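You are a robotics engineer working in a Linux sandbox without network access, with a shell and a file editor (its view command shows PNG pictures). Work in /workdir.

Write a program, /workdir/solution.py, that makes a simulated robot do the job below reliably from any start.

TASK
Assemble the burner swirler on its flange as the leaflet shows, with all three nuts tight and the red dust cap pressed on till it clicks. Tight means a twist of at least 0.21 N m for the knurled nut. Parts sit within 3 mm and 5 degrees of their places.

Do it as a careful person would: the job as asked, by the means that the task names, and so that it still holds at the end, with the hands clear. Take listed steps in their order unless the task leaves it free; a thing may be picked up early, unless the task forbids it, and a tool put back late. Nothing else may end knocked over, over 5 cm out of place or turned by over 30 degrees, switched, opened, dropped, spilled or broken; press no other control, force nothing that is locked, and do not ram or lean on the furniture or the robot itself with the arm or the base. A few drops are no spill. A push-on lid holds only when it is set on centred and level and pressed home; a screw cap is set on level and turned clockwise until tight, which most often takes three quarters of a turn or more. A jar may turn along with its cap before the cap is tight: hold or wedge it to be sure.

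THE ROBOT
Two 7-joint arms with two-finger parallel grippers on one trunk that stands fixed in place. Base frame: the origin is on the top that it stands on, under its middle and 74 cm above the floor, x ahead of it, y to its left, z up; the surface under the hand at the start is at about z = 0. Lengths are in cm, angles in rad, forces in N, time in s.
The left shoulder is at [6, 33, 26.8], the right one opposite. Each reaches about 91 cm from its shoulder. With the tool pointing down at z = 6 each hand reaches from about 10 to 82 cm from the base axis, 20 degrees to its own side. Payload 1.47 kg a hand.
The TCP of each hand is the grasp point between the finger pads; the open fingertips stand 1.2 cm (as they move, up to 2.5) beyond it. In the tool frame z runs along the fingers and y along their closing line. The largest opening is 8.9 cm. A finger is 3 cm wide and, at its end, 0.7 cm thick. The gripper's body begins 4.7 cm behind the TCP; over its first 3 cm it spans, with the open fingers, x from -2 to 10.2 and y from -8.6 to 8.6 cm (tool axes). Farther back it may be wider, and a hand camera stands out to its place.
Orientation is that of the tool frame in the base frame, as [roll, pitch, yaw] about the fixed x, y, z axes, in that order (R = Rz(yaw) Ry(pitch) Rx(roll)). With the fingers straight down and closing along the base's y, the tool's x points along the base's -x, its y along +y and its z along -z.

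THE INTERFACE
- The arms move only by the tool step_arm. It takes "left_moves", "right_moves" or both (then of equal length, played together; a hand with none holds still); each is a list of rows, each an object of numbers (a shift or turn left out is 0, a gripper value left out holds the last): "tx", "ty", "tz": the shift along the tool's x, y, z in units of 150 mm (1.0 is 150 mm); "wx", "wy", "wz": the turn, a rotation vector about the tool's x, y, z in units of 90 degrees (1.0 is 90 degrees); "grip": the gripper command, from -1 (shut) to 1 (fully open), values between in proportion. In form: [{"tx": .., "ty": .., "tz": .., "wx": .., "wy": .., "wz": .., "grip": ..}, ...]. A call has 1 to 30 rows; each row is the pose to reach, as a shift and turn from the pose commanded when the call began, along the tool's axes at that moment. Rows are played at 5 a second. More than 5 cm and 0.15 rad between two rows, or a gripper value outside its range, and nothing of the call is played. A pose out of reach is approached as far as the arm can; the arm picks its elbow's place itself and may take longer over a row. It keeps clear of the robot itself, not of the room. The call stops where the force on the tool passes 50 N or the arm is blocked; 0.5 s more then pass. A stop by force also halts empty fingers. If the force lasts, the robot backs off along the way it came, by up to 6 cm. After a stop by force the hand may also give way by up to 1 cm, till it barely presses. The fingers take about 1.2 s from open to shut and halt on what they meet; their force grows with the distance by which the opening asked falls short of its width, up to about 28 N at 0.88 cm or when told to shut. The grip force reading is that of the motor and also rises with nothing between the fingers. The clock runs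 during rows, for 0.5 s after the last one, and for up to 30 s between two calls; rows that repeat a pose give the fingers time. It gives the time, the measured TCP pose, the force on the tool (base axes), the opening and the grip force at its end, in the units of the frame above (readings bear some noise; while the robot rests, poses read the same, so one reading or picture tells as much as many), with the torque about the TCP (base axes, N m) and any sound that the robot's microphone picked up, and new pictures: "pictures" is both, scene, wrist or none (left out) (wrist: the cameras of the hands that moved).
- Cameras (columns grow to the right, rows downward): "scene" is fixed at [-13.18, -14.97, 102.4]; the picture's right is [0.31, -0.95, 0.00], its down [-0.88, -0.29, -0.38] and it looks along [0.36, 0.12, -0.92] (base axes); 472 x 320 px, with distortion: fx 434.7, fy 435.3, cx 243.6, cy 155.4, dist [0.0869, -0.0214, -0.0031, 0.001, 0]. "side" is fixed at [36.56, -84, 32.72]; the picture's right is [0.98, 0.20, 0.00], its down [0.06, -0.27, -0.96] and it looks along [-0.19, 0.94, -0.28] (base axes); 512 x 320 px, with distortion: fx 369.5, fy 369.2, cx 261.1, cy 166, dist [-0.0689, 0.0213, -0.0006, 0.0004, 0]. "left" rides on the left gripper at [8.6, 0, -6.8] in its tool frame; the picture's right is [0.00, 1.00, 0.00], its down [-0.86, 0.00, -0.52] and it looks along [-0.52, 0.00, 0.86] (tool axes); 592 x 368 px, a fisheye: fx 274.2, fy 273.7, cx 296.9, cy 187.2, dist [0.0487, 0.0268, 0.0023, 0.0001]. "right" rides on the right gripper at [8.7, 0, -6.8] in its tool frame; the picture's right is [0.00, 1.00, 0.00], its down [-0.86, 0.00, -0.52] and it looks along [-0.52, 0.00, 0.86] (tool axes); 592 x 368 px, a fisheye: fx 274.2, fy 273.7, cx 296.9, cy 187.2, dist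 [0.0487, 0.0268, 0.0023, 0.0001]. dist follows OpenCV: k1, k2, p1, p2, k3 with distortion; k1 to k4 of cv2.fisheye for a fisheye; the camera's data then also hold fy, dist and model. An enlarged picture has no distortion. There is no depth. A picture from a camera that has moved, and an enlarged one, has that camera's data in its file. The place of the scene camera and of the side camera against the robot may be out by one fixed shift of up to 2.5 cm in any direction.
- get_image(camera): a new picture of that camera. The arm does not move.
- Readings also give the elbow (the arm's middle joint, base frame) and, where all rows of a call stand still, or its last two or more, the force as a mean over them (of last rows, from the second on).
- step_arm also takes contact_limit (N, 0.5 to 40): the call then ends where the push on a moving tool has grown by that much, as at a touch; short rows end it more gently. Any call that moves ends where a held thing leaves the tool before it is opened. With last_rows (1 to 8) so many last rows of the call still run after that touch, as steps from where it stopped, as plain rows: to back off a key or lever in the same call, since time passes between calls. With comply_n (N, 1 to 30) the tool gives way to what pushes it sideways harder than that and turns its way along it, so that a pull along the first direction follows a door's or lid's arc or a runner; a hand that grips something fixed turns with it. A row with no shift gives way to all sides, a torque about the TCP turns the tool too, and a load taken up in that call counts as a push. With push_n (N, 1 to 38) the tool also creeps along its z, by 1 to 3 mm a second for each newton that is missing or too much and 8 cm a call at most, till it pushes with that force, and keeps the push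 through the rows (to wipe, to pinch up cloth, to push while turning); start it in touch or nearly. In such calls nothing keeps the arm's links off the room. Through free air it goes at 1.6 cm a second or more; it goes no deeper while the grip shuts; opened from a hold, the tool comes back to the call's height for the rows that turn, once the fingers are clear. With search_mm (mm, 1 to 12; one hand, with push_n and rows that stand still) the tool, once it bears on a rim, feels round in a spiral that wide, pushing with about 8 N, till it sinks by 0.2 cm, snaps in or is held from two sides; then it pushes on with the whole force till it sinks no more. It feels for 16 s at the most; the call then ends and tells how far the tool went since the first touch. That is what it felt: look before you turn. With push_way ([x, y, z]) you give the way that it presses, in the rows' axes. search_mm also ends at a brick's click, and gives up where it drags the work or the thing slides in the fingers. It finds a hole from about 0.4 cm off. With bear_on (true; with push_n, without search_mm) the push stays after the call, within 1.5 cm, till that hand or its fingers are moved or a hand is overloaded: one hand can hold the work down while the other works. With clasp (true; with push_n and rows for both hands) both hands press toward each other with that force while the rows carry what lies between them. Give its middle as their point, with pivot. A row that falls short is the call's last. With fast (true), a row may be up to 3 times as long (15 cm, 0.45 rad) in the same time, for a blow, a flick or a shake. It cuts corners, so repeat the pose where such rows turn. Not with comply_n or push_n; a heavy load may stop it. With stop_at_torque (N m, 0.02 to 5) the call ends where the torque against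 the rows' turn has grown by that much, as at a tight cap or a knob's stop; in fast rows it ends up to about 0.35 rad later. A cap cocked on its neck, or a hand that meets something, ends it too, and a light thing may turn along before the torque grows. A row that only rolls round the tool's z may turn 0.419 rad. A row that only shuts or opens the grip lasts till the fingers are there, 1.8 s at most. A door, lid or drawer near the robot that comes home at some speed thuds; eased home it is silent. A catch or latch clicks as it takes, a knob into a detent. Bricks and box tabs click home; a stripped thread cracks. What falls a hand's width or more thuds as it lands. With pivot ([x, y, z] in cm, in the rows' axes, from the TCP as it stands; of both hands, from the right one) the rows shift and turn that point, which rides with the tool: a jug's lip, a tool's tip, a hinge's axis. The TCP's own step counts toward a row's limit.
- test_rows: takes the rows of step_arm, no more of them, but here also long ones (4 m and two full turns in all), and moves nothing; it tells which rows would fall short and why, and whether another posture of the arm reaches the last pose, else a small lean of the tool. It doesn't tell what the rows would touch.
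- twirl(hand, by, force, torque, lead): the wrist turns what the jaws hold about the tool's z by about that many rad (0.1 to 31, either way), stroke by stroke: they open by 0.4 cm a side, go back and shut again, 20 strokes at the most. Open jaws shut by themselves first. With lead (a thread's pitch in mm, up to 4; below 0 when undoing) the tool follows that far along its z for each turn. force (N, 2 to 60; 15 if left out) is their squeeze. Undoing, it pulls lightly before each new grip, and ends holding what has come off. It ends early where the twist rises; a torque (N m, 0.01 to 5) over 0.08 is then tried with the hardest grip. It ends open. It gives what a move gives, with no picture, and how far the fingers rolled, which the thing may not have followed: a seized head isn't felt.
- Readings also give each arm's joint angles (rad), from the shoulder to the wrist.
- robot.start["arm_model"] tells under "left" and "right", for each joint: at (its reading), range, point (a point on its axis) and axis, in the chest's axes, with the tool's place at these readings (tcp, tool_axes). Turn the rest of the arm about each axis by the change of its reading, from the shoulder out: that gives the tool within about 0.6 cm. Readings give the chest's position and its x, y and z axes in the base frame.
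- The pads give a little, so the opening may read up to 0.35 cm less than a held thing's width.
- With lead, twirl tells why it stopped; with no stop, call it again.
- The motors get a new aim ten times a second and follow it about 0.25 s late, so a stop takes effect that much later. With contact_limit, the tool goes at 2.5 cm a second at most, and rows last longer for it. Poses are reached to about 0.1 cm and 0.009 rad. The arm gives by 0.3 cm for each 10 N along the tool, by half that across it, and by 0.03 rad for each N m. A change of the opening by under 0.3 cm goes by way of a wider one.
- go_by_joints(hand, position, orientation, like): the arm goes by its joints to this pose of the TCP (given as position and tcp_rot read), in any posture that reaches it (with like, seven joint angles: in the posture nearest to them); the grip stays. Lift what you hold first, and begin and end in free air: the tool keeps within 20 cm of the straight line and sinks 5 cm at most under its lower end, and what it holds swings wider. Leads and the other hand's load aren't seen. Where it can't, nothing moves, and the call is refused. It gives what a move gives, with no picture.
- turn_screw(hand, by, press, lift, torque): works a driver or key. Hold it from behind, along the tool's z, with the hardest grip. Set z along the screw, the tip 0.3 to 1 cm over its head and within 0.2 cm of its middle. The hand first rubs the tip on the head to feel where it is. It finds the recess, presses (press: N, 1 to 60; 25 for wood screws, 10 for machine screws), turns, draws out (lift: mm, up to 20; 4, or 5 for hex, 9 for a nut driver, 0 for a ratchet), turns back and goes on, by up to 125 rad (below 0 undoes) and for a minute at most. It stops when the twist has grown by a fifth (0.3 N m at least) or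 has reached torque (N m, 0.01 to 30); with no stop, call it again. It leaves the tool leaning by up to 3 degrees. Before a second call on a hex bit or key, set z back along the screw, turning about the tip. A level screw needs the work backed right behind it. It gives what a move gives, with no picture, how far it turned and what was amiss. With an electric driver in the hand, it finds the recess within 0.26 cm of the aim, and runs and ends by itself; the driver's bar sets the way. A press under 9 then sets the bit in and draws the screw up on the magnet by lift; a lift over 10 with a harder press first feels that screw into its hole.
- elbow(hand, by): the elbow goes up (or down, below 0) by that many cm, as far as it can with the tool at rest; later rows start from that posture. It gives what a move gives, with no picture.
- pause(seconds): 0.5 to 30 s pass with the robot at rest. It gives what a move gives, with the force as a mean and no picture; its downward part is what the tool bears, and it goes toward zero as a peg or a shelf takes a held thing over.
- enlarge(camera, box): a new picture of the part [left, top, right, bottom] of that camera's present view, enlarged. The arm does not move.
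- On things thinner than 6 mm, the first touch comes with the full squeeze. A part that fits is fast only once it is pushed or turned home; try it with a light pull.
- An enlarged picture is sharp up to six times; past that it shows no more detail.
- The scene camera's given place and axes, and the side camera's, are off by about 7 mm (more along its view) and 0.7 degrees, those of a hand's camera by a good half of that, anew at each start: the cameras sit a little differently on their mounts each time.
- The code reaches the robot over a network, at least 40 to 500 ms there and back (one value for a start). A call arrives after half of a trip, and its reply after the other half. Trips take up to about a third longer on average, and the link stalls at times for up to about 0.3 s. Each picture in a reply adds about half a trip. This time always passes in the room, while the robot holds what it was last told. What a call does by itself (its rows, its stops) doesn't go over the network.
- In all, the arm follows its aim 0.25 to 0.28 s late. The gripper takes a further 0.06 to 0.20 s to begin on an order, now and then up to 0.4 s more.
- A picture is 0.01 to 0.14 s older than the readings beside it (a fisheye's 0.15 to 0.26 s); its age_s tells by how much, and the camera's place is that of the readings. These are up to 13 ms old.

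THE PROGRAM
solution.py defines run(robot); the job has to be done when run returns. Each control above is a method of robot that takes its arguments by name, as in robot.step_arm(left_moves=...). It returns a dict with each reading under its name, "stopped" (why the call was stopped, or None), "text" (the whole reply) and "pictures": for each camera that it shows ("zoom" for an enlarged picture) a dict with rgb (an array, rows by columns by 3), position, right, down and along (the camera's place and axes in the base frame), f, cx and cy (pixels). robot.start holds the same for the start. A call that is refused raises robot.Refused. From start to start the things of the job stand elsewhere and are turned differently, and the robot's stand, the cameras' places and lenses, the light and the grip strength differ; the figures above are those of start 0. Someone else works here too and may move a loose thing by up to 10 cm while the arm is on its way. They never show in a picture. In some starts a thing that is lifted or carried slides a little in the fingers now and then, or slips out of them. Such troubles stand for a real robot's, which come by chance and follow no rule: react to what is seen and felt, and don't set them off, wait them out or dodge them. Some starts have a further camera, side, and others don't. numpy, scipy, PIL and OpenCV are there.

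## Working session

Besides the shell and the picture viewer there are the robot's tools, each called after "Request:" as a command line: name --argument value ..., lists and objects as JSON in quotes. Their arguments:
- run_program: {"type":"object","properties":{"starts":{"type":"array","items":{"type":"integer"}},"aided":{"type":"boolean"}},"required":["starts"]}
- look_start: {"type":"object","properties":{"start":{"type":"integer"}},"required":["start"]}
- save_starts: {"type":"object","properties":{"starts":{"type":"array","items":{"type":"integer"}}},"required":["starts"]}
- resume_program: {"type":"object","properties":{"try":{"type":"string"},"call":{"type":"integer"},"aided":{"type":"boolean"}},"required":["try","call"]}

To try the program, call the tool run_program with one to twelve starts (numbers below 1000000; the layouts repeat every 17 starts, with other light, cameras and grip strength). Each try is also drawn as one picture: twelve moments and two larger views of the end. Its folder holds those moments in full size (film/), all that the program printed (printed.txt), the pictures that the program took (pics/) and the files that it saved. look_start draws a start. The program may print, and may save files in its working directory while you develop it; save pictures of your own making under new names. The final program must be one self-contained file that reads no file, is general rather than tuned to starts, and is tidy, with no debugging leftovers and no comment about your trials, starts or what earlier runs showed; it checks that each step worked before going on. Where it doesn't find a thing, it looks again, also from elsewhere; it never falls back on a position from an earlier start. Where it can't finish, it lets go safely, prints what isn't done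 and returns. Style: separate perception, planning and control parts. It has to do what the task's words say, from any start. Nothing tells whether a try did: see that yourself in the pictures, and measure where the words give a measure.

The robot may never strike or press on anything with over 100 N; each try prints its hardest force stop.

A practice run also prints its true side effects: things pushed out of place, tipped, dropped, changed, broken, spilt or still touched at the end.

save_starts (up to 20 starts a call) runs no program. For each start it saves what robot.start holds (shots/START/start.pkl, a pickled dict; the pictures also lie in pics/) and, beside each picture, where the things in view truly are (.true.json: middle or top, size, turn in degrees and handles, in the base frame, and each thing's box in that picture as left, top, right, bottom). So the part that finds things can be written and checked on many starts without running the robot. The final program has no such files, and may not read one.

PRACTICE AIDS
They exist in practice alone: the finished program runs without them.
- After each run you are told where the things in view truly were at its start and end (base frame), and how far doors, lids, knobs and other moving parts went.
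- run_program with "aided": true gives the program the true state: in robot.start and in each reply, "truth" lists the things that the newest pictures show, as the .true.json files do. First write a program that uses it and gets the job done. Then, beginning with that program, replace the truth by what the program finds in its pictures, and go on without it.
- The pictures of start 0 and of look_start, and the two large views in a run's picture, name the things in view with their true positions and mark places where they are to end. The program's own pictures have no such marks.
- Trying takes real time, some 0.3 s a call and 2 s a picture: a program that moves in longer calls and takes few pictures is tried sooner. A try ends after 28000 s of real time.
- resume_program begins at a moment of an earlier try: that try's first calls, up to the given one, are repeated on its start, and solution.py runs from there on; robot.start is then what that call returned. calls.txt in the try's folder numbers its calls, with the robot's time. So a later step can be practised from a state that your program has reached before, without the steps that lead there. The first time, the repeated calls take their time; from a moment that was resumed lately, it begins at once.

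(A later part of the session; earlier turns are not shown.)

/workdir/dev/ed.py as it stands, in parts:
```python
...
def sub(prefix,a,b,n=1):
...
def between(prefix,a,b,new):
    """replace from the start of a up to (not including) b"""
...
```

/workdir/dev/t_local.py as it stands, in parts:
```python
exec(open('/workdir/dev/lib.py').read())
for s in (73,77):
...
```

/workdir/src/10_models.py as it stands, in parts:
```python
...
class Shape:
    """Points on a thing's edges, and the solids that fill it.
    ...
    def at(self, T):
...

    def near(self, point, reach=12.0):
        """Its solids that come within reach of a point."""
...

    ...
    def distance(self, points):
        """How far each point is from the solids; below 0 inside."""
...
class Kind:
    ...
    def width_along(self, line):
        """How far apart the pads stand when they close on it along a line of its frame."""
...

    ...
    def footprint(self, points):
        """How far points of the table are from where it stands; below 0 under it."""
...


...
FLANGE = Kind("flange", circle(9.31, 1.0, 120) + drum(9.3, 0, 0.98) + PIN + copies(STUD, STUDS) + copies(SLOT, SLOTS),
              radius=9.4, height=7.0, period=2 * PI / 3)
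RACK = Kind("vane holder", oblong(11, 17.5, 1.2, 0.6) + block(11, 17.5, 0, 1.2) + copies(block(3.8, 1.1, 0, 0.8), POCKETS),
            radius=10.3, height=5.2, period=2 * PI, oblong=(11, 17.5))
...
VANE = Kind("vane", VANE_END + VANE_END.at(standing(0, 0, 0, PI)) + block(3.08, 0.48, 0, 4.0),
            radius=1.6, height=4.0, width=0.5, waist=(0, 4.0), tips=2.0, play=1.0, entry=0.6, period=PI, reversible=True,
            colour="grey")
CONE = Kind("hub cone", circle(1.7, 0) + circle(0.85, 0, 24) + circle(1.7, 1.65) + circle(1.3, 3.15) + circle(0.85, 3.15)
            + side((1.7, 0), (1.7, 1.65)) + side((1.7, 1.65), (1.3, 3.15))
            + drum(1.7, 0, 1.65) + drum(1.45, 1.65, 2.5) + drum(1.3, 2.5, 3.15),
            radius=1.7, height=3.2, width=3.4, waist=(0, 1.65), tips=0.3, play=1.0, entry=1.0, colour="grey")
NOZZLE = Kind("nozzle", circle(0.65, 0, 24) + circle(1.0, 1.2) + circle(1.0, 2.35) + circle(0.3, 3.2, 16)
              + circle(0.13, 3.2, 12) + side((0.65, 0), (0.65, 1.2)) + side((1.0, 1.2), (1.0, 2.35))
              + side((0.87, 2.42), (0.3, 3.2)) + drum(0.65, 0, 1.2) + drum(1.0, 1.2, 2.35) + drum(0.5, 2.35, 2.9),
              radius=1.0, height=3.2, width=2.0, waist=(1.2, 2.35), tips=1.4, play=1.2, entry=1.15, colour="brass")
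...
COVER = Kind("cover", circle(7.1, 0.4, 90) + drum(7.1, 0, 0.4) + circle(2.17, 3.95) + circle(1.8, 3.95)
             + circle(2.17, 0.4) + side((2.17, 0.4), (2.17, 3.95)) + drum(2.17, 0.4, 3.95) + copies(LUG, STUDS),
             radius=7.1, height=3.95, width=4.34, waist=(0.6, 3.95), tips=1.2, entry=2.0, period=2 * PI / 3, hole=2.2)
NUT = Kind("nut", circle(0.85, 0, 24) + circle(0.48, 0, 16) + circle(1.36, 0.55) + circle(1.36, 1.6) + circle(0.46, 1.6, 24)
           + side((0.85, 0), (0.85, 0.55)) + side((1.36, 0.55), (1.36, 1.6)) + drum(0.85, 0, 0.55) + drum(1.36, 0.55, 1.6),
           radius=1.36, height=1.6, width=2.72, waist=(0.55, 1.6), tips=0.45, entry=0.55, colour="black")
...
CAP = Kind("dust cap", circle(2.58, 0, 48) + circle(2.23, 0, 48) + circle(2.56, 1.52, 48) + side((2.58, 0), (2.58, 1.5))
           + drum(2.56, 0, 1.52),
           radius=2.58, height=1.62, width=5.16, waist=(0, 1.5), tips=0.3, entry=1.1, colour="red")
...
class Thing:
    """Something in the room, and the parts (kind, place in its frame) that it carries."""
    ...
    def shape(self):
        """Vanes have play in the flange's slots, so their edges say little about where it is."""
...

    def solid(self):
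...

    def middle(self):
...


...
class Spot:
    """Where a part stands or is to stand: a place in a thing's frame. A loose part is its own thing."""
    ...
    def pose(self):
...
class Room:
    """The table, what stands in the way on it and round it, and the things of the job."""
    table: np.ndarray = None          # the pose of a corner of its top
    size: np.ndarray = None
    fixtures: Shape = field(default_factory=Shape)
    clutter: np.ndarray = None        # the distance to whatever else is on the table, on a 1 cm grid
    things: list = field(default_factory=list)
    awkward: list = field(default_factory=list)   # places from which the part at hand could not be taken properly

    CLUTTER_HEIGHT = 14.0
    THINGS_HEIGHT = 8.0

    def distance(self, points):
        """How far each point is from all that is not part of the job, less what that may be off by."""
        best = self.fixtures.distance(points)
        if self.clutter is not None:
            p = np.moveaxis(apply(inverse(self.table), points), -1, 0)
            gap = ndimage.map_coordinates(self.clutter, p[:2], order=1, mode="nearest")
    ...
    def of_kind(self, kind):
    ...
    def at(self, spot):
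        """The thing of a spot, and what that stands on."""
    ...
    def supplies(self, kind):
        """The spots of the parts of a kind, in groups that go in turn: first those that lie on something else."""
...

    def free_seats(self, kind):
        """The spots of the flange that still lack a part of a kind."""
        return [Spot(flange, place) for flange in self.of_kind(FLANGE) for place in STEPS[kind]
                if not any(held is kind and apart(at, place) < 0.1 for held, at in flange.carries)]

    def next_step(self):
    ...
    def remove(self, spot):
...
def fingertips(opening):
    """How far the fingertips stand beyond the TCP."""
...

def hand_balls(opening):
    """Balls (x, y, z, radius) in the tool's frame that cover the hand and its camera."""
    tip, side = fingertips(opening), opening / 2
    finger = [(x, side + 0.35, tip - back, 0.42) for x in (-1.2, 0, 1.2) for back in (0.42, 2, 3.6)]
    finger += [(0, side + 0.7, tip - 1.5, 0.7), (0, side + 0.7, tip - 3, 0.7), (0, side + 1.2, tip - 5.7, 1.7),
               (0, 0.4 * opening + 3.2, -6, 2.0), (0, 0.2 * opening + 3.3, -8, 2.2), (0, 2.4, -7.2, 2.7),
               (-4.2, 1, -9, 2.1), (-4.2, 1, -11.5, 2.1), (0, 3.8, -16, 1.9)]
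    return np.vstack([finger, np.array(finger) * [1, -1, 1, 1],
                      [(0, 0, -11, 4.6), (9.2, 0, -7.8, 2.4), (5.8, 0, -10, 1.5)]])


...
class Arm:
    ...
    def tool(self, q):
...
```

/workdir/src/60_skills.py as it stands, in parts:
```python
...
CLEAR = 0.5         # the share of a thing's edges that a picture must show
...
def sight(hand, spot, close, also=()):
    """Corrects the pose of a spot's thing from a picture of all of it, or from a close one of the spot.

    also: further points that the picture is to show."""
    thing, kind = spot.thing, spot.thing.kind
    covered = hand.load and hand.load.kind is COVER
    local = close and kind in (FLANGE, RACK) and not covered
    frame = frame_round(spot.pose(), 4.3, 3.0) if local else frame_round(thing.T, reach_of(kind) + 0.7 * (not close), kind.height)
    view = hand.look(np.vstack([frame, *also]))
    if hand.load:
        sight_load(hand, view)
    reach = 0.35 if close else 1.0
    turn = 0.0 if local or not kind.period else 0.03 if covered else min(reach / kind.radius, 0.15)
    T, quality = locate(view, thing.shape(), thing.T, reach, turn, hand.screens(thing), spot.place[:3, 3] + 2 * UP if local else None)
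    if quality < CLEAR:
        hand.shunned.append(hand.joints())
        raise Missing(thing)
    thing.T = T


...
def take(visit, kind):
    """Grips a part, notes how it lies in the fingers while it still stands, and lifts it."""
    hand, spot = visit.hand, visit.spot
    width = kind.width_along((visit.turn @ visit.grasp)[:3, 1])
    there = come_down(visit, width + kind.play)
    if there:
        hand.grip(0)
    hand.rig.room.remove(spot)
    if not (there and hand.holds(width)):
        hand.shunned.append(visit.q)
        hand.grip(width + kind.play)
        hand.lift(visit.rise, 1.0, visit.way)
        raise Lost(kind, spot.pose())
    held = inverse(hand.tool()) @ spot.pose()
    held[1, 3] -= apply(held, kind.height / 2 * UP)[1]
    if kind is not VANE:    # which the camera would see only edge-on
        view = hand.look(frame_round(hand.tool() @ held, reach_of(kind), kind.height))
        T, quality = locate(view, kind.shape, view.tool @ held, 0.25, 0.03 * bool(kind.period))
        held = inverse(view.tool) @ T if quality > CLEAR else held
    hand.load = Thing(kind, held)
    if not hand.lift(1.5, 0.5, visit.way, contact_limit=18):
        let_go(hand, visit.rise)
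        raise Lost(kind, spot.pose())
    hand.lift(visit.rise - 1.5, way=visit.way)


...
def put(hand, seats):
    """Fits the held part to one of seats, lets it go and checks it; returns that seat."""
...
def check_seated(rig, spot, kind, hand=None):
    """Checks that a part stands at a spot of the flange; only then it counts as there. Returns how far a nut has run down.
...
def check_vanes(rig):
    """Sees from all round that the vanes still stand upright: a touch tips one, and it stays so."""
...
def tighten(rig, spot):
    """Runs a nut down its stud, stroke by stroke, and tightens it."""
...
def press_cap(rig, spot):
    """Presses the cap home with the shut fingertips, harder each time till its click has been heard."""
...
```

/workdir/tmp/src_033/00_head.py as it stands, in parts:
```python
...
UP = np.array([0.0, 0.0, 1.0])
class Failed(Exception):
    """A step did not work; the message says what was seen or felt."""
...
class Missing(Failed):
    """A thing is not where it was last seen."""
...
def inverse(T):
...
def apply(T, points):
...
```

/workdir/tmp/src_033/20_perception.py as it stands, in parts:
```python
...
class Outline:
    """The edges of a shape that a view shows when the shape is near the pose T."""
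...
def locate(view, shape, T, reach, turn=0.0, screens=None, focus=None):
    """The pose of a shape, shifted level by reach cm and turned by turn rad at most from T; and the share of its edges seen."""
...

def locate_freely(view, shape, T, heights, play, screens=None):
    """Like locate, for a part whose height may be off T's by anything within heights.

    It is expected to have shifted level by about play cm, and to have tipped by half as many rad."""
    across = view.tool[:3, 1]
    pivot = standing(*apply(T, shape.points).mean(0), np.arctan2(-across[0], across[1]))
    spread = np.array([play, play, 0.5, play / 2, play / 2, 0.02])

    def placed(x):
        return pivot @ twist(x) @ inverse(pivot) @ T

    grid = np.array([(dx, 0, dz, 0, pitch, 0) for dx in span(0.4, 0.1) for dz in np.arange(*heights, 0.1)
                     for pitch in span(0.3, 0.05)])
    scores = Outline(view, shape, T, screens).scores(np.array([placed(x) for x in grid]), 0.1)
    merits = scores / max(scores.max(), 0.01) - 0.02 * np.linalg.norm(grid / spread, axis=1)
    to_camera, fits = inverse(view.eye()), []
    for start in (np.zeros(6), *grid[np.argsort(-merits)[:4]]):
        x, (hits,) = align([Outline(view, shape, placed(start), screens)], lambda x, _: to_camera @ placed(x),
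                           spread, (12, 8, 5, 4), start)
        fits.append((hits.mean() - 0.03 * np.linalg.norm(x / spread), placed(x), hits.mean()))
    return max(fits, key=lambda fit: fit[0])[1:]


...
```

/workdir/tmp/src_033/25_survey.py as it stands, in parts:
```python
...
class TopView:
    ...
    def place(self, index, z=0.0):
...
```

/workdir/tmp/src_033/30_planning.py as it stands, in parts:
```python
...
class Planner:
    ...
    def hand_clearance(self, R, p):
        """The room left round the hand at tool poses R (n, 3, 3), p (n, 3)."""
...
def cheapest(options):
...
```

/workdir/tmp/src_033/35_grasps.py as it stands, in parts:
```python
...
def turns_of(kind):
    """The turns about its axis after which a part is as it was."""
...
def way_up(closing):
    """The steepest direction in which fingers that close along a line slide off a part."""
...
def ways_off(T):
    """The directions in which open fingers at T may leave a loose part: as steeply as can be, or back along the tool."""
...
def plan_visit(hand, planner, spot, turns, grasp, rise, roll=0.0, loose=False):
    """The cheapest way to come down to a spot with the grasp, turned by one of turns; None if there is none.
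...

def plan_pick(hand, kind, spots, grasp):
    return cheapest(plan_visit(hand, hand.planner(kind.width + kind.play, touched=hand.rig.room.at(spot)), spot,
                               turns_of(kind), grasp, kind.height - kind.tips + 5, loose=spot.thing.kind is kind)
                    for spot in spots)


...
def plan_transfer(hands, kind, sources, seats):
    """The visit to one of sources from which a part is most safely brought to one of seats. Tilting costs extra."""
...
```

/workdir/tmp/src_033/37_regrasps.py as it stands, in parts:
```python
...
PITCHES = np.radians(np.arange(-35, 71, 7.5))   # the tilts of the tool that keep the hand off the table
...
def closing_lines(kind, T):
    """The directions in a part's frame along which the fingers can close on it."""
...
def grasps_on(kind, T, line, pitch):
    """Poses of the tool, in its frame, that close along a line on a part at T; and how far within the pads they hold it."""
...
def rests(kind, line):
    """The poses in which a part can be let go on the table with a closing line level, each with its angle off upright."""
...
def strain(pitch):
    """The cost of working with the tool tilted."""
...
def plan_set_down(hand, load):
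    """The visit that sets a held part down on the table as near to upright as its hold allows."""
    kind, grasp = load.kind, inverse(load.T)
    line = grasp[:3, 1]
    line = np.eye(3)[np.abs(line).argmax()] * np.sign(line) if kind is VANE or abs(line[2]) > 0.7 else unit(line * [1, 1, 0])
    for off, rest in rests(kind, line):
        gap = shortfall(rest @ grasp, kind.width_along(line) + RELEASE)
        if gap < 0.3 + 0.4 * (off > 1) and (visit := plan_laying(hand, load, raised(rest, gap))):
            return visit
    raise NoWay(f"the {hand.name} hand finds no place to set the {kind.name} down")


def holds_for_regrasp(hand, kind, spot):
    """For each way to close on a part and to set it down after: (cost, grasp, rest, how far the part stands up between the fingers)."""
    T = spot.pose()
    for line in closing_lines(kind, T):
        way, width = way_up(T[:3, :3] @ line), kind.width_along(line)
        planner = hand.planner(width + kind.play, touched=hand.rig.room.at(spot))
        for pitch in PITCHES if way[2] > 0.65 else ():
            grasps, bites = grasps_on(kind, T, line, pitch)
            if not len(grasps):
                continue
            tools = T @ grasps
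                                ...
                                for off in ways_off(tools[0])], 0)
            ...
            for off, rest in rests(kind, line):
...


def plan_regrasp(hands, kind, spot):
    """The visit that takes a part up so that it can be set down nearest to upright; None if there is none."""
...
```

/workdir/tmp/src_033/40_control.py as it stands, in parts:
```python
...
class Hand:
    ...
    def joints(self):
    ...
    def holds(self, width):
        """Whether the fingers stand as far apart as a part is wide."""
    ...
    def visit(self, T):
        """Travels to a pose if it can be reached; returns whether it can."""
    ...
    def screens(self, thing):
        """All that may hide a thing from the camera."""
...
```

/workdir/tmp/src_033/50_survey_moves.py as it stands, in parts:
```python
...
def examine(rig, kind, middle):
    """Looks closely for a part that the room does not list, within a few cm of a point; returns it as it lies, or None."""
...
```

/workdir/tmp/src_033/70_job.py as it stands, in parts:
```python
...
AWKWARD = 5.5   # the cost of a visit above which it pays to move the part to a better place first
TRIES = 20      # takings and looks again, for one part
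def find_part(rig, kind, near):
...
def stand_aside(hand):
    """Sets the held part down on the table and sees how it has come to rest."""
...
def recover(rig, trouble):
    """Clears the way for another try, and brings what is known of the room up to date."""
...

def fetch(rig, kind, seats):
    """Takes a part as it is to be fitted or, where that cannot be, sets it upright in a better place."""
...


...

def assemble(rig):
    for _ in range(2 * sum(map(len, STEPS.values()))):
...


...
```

```bash
cd /workdir; cp -r src tmp/src_034; python3 - <<'EOF'
import sys; sys.path.insert(0,'/workdir/dev')
from ed import *
# --- models
sub('10','''    awkward: list = field(default_factory=list)   # places from which the part at hand could not be taken properly
''','''    awkward: list = field(default_factory=list)   # places from which the part at hand could not be taken properly
    missed: list = field(default_factory=list)    # (a part's middle, a line along which the fingers got no hold on it)
''')
sub('10','''    def free_seats(self, kind):''','''    def strays(self):
        """The spots of the small parts that lie loose on the flange or the holder."""
        bases = self.of_kind(FLANGE) + self.of_kind(RACK)
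        return [Spot(thing) for thing in self.things if thing.kind in (VANE, CONE, NOZZLE)
                and any(base.kind.footprint(apply(inverse(base.T), thing.middle())) < 0.3 for base in bases)]

    def neighbour(self, thing):
        """The spot of the vane that stands nearest to a loose part, in a slot or a pocket; None if there is room all round."""
        spots = [Spot(base, place) for base in self.things for kind, place in base.carries if kind is VANE]
        gaps = [VANE.shape.at(spot.pose()).distance(thing.solid().points).min() for spot in spots]
        return spots[np.argmin(gaps)] if min(gaps, default=np.inf) < 2.5 else None

    def round_about(self, spot):
        """The solids near a spot, but for the part that is there."""
        things = [Thing(thing.kind, thing.T, [part for part in thing.carries if part[1] is not spot.place])
                  for thing in self.things if thing is not spot.thing or thing.kind in (RACK, FLANGE)]
        return sum((thing.solid() for thing in things), Shape()).near(spot.pose()[:3, 3], 8.0)

    def free_seats(self, kind):''')
sub('10','''def hand_balls(opening):''','''def jaw_sweep(width, opening):
    """Points in the tool's frame that fill the space which the fingers' ends pass through as they close to a width."""
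    tip = fingertips(width)
    pad = np.meshgrid(np.linspace(-1.5, 1.5, 9), np.linspace(width / 2, opening / 2 + 0.7, 4), tip - np.arange(0, 3.7, 0.4))
    rib = np.meshgrid(np.linspace(-0.9, 0.9, 5), opening / 2 + np.array([1.1, 1.5]), tip - np.arange(1.3, 3.7, 0.4))
    points = np.vstack([np.stack(grid, -1).reshape(-1, 3) for grid in (pad, rib)])
    return np.vstack([points, points * [1, -1, 1]])


def hand_balls(opening):''')
# --- planning
sub('35','''def plan_pick(hand, kind, spots, grasp):
    return cheapest(plan_visit(hand, hand.planner(kind.width + kind.play, touched=hand.rig.room.at(spot)), spot,
                               turns_of(kind), grasp, kind.height - kind.tips + 5, loose=spot.thing.kind is kind)
                    for spot in spots)
''','''def jaw_room(solids, tools, width, opening):
    """For each of a stack of tool poses, how far the closing fingers stay from some solids."""
    return solids.distance(tools[:, None, :3, 3] + jaw_sweep(width, opening) @ tools[:, :3, :3].transpose(0, 2, 1)).min(1)


def plan_pick(hand, kind, spots, grasp):
    room, opening, visits = hand.rig.room, kind.width + kind.play, []
    for spot in spots:
        turns = np.array(turns_of(kind))
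        free = jaw_room(room.round_about(spot), spot.pose() @ turns @ grasp, kind.width, opening) > 0
        visits.append(plan_visit(hand, hand.planner(opening, touched=room.at(spot)), spot, turns[free], grasp,
                                 kind.height - kind.tips + 5, loose=spot.thing.kind is kind))
    return cheapest(visits)
''')
between('37','    T = spot.pose()\n    for line in closing_lines','            for off, rest in rests(kind, line):\n                gaps = shortfall','''    room, T, middle = hand.rig.room, spot.pose(), apply(spot.pose(), kind.height / 2 * UP)
    solids = room.round_about(spot)
    for line in closing_lines(kind, T):
        closing, width = T[:3, :3] @ line, kind.width_along(line)
        if way_up(closing)[2] < 0.65 or any(np.linalg.norm(at - middle) < 0.6 and abs(along @ closing) > 0.9 for at, along in room.missed):
            continue
        way, planner = way_up(closing), hand.planner(width + kind.play, touched=room.at(spot))
        for pitch in PITCHES:
            grasps, bites = grasps_on(kind, T, line, pitch)
            if not len(grasps):
                continue
            tools = T @ grasps
            clearance = np.max([np.min([planner.hand_clearance(tools[:, :3, :3], tools[:, :3, 3] + h * off) for h in (0, 1, 2.5)], 0)
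                                for off in ways_off(tools[0])], 0)
            free = clearance > 0.3
            clearance[free] = np.minimum(clearance[free], 12 * jaw_room(solids, tools[free], width, width + kind.play))
            costs = 1.5 / bites + np.maximum(planner.AMPLE - clearance, 0) ** 2 + strain(pitch)
''')
# --- skills
sub('20','''def locate_freely(''','''def still_there(view, thing, screens):
    """Whether a view shows a thing just where it is known to be, or cannot show it."""
    hidden = len(Outline(view, thing.shape(), thing.T, screens).points) < 12
    return hidden or locate(view, thing.shape(), thing.T, 0.1, 0.1, screens)[1] > 0.8


def locate_freely(''')
sub('60','''    reach = 0.35 if close else 1.0
''','''    examined = kind is VANE or any(stray.thing is thing for stray in hand.rig.room.strays())
    if examined and still_there(view, thing, hand.screens(thing)):
        return
    reach = 0.35 if close else 1.0
''')
sub('60','''    if quality < CLEAR:
        hand.shunned.append(hand.joints())''','''    if quality < (0.75 * CLEAR if kind is FLANGE and not close else CLEAR):
        hand.shunned.append(hand.joints())''')
sub('60','''    if not (there and hand.holds(width)):
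        hand.shunned.append(visit.q)
''','''    if not (there and hand.holds(width)):
        hand.shunned.append(visit.q)
        hand.rig.room.missed.append((apply(spot.pose(), kind.height / 2 * UP), visit.tool()[:3, 1]))
''')
# --- job
between('70','def fetch(','def assemble(','''def forget_failures(rig):
    rig.room.missed = []
    for hand in rig.hands:
        hand.shunned = []


def move_aside(visit, kind):
    visit.hand.rig.room.awkward.append(visit.spot.pose()[:3, 3])
    take(visit, kind)
    stand_aside(visit.hand)


def dig_out(rig):
    """Moves a part that lies on the flange or the holder to the table; returns whether it has.

    Where the fingers cannot get at it, the vanes that hem it in come out first."""
    room = rig.room
    while strays := room.strays():
        for spot in strays:
            if visit := plan_regrasp(rig.hands, spot.thing.kind, spot):
                move_aside(visit, spot.thing.kind)
                if len(strays) > 1:
                    forget_failures(rig)
                return True
        if room.next_step() not in (VANE, CONE, NOZZLE, COVER) or not (spot := room.neighbour(strays[0].thing)):
            break
        room.remove(spot)
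        vane = Thing(VANE, spot.pose())
        room.things.append(examine(rig, VANE, vane.middle()) or vane)
    return False


def fetch(rig, kind, seats):
    """Takes a part as it is to be fitted or, where that cannot be, sets it upright in a better place."""
    if not rig.room.supplies(kind):
        find_part(rig, kind, seats[0].pose())
    for spots in rig.room.supplies(kind):
        direct = plan_transfer(rig.hands, kind, spots, seats)
        if not direct or direct.cost > AWKWARD:
            regrasp = next(filter(None, (plan_regrasp(rig.hands, kind, spot) for spot in spots)), None)
            if regrasp and (not direct or regrasp.cost < direct.cost - 2):
                return move_aside(regrasp, kind)
        if direct:
            return take(direct, kind)
    forget_failures(rig)
    raise Missing(rig.room.supplies(kind)[0][0].thing)


def fit_one(rig, kind):
    """Fits one part and fastens it, unless an earlier step turns out to have come undone.

    The vanes go in slot by slot, anticlockwise: that leaves the fingers the most room."""
    trouble, seat, rig.clicked, rig.room.awkward = None, None, False, []
    forget_failures(rig)
    for _ in range(TRIES):
        try:
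            if trouble:
                recover(rig, trouble)
                trouble = None
                if seat:
                    check_seated(rig, seat, kind)
            seats = rig.room.free_seats(kind)[:1 if kind is VANE else None]
            if not seat and not any(hand.load for hand in rig.hands):
                if dig_out(rig):
                    continue
                if rig.room.next_step() is not kind:
                    return
                if kind in (CONE, NOZZLE, COVER):
                    check_vanes(rig)
                fetch(rig, kind, seats)
            for hand in rig.hands:
                if hand.load:
                    seat = put(hand, seats)
            if seat:
                if kind is NUT:
                    tighten(rig, seat)
                if kind is CAP:
                    press_cap(rig, seat)
                return
        except Failed as failure:
            trouble = failure
            if isinstance(trouble, (Lost, Askew)):
                seat = None
    raise Failed(f"a {kind.name} could not be fitted" + f" ({trouble})" * bool(trouble))


''')
EOF
grep -n "def holds_for_regrasp" -A36 src/37_regrasps.py
```

```text
111:def holds_for_regrasp(hand, kind, spot):
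112-    """For each way to close on a part and to set it down after: (cost, grasp, rest, how far the part stands up between the fingers)."""
113-    room, T, middle = hand.rig.room, spot.pose(), apply(spot.pose(), kind.height / 2 * UP)
114-    solids = room.round_about(spot)
115-    for line in closing_lines(kind, T):
116-        closing, width = T[:3, :3] @ line, kind.width_along(line)
117-        if way_up(closing)[2] < 0.65 or any(np.linalg.norm(at - middle) < 0.6 and abs(along @ closing) > 0.9 for at, along in room.missed):
118-            continue
119-        way, planner = way_up(closing), hand.planner(width + kind.play, touched=room.at(spot))
120-        for pitch in PITCHES:
121-            grasps, bites = grasps_on(kind, T, line, pitch)
122-            if not len(grasps):
123-                continue
124-            tools = T @ grasps
125-            clearance = np.max([np.min([planner.hand_clearance(tools[:, :3, :3], tools[:, :3, 3] + h * off) for h in (0, 1, 2.5)], 0)
126-                                for off in ways_off(tools[0])], 0)
127-            free = clearance > 0.3
128-            clearance[free] = np.minimum(clearance[free], 12 * jaw_room(solids, tools[free], width, width + kind.play))
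129-            costs = 1.5 / bites + np.maximum(planner.AMPLE - clearance, 0) ** 2 + strain(pitch)
130-            for off, rest in rests(kind, line):
131-                gaps = shortfall(rest @ grasps, width + RELEASE)
132-                usable = np.flatnonzero((clearance > 0.3) & (gaps < 0.01 + 0.45 * (off > 1)))
133-                if len(usable):
134-                    best = usable[(costs + 8 * gaps)[usable].argmin()]
135-                    corners = apply(tools[best], [(x, 0, fingertips(width)) for x in (-1.5, 1.5)])
136-                    yield (16 * off + costs[best] + 8 * gaps[best] + strain(pitch_of(rest @ grasps[best])), grasps[best],
137-                           raised(rest, gaps[best]), (apply(T, kind.shape.points) @ way).max() - (corners @ way).min())
138-
139-
140-def plan_regrasp(hands, kind, spot):
141-    """The visit that takes a part up so that it can be set down nearest to upright; None if there is none."""
142-    holds = sorted(((*hold, hand) for hand in hands for hold in holds_for_regrasp(hand, kind, spot)), key=lambda hold: hold[0])
143-    best, lowest, layings = None, np.inf, {}
144-    for cost, grasp, rest, depth, hand in holds:
145-        if cost + 1 > lowest:
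146-            break
147-        planner = hand.planner(kind.width_along(grasp[:3, 1]) + kind.play, touched=hand.rig.room.at(spot))
```

```bash
cd /workdir; ls; ls src dev; wc -l src/*.py
```

```text
dev
layouts.txt
pics
runs
shots
solution.py
src
start0
tmp
dev:
__pycache__
base.py
brief.sh
build.py
cases.py
drops.py
ed.py
ends.py
exp.py
f_bound.py
f_cal.py
f_drops.py
f_probe.py
f_reach.py
f_short.py
f_spill.py
f_survey.py
f_tip.py
f_trace.py
fake.py
geo.py
hits.py
kin.py
lib.py
nuts.py
nutturn.py
quals.py
resume.py
shapefit.py
sheet.py
show.py
t2.py
t3.py
t4.py
t5.py
t_bound.py
t_bound2.py
t_cal.py
t_cases.py
t_detour.py
t_doubt.py
t_doubt2.py
t_doubt3.py
t_job.py
t_knock.py
t_local.py
t_loose.py
t_places.py
t_plan.py
t_reach.py
t_reach2.py
t_reach3.py
t_reach4.py
t_refused.py
t_regrasp.py
t_ring.py
t_rough.py
t_route.py
t_sight.py
t_stock.py
t_take.py
t_take2.py
tilts.py

src:
00_head.py
10_models.py
20_perception.py
25_survey.py
27_loose.py
30_planning.py
35_grasps.py
37_regrasps.py
40_control.py
50_survey_moves.py
60_skills.py
70_job.py
   145 src/00_head.py
   452 src/10_models.py
   246 src/20_perception.py
   190 src/25_survey.py
   157 src/27_loose.py
   223 src/30_planning.py
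   138 src/35_grasps.py
   155 src/37_regrasps.py
   236 src/40_control.py
   167 src/50_survey_moves.py
   279 src/60_skills.py
   156 src/70_job.py
  2544 total
```

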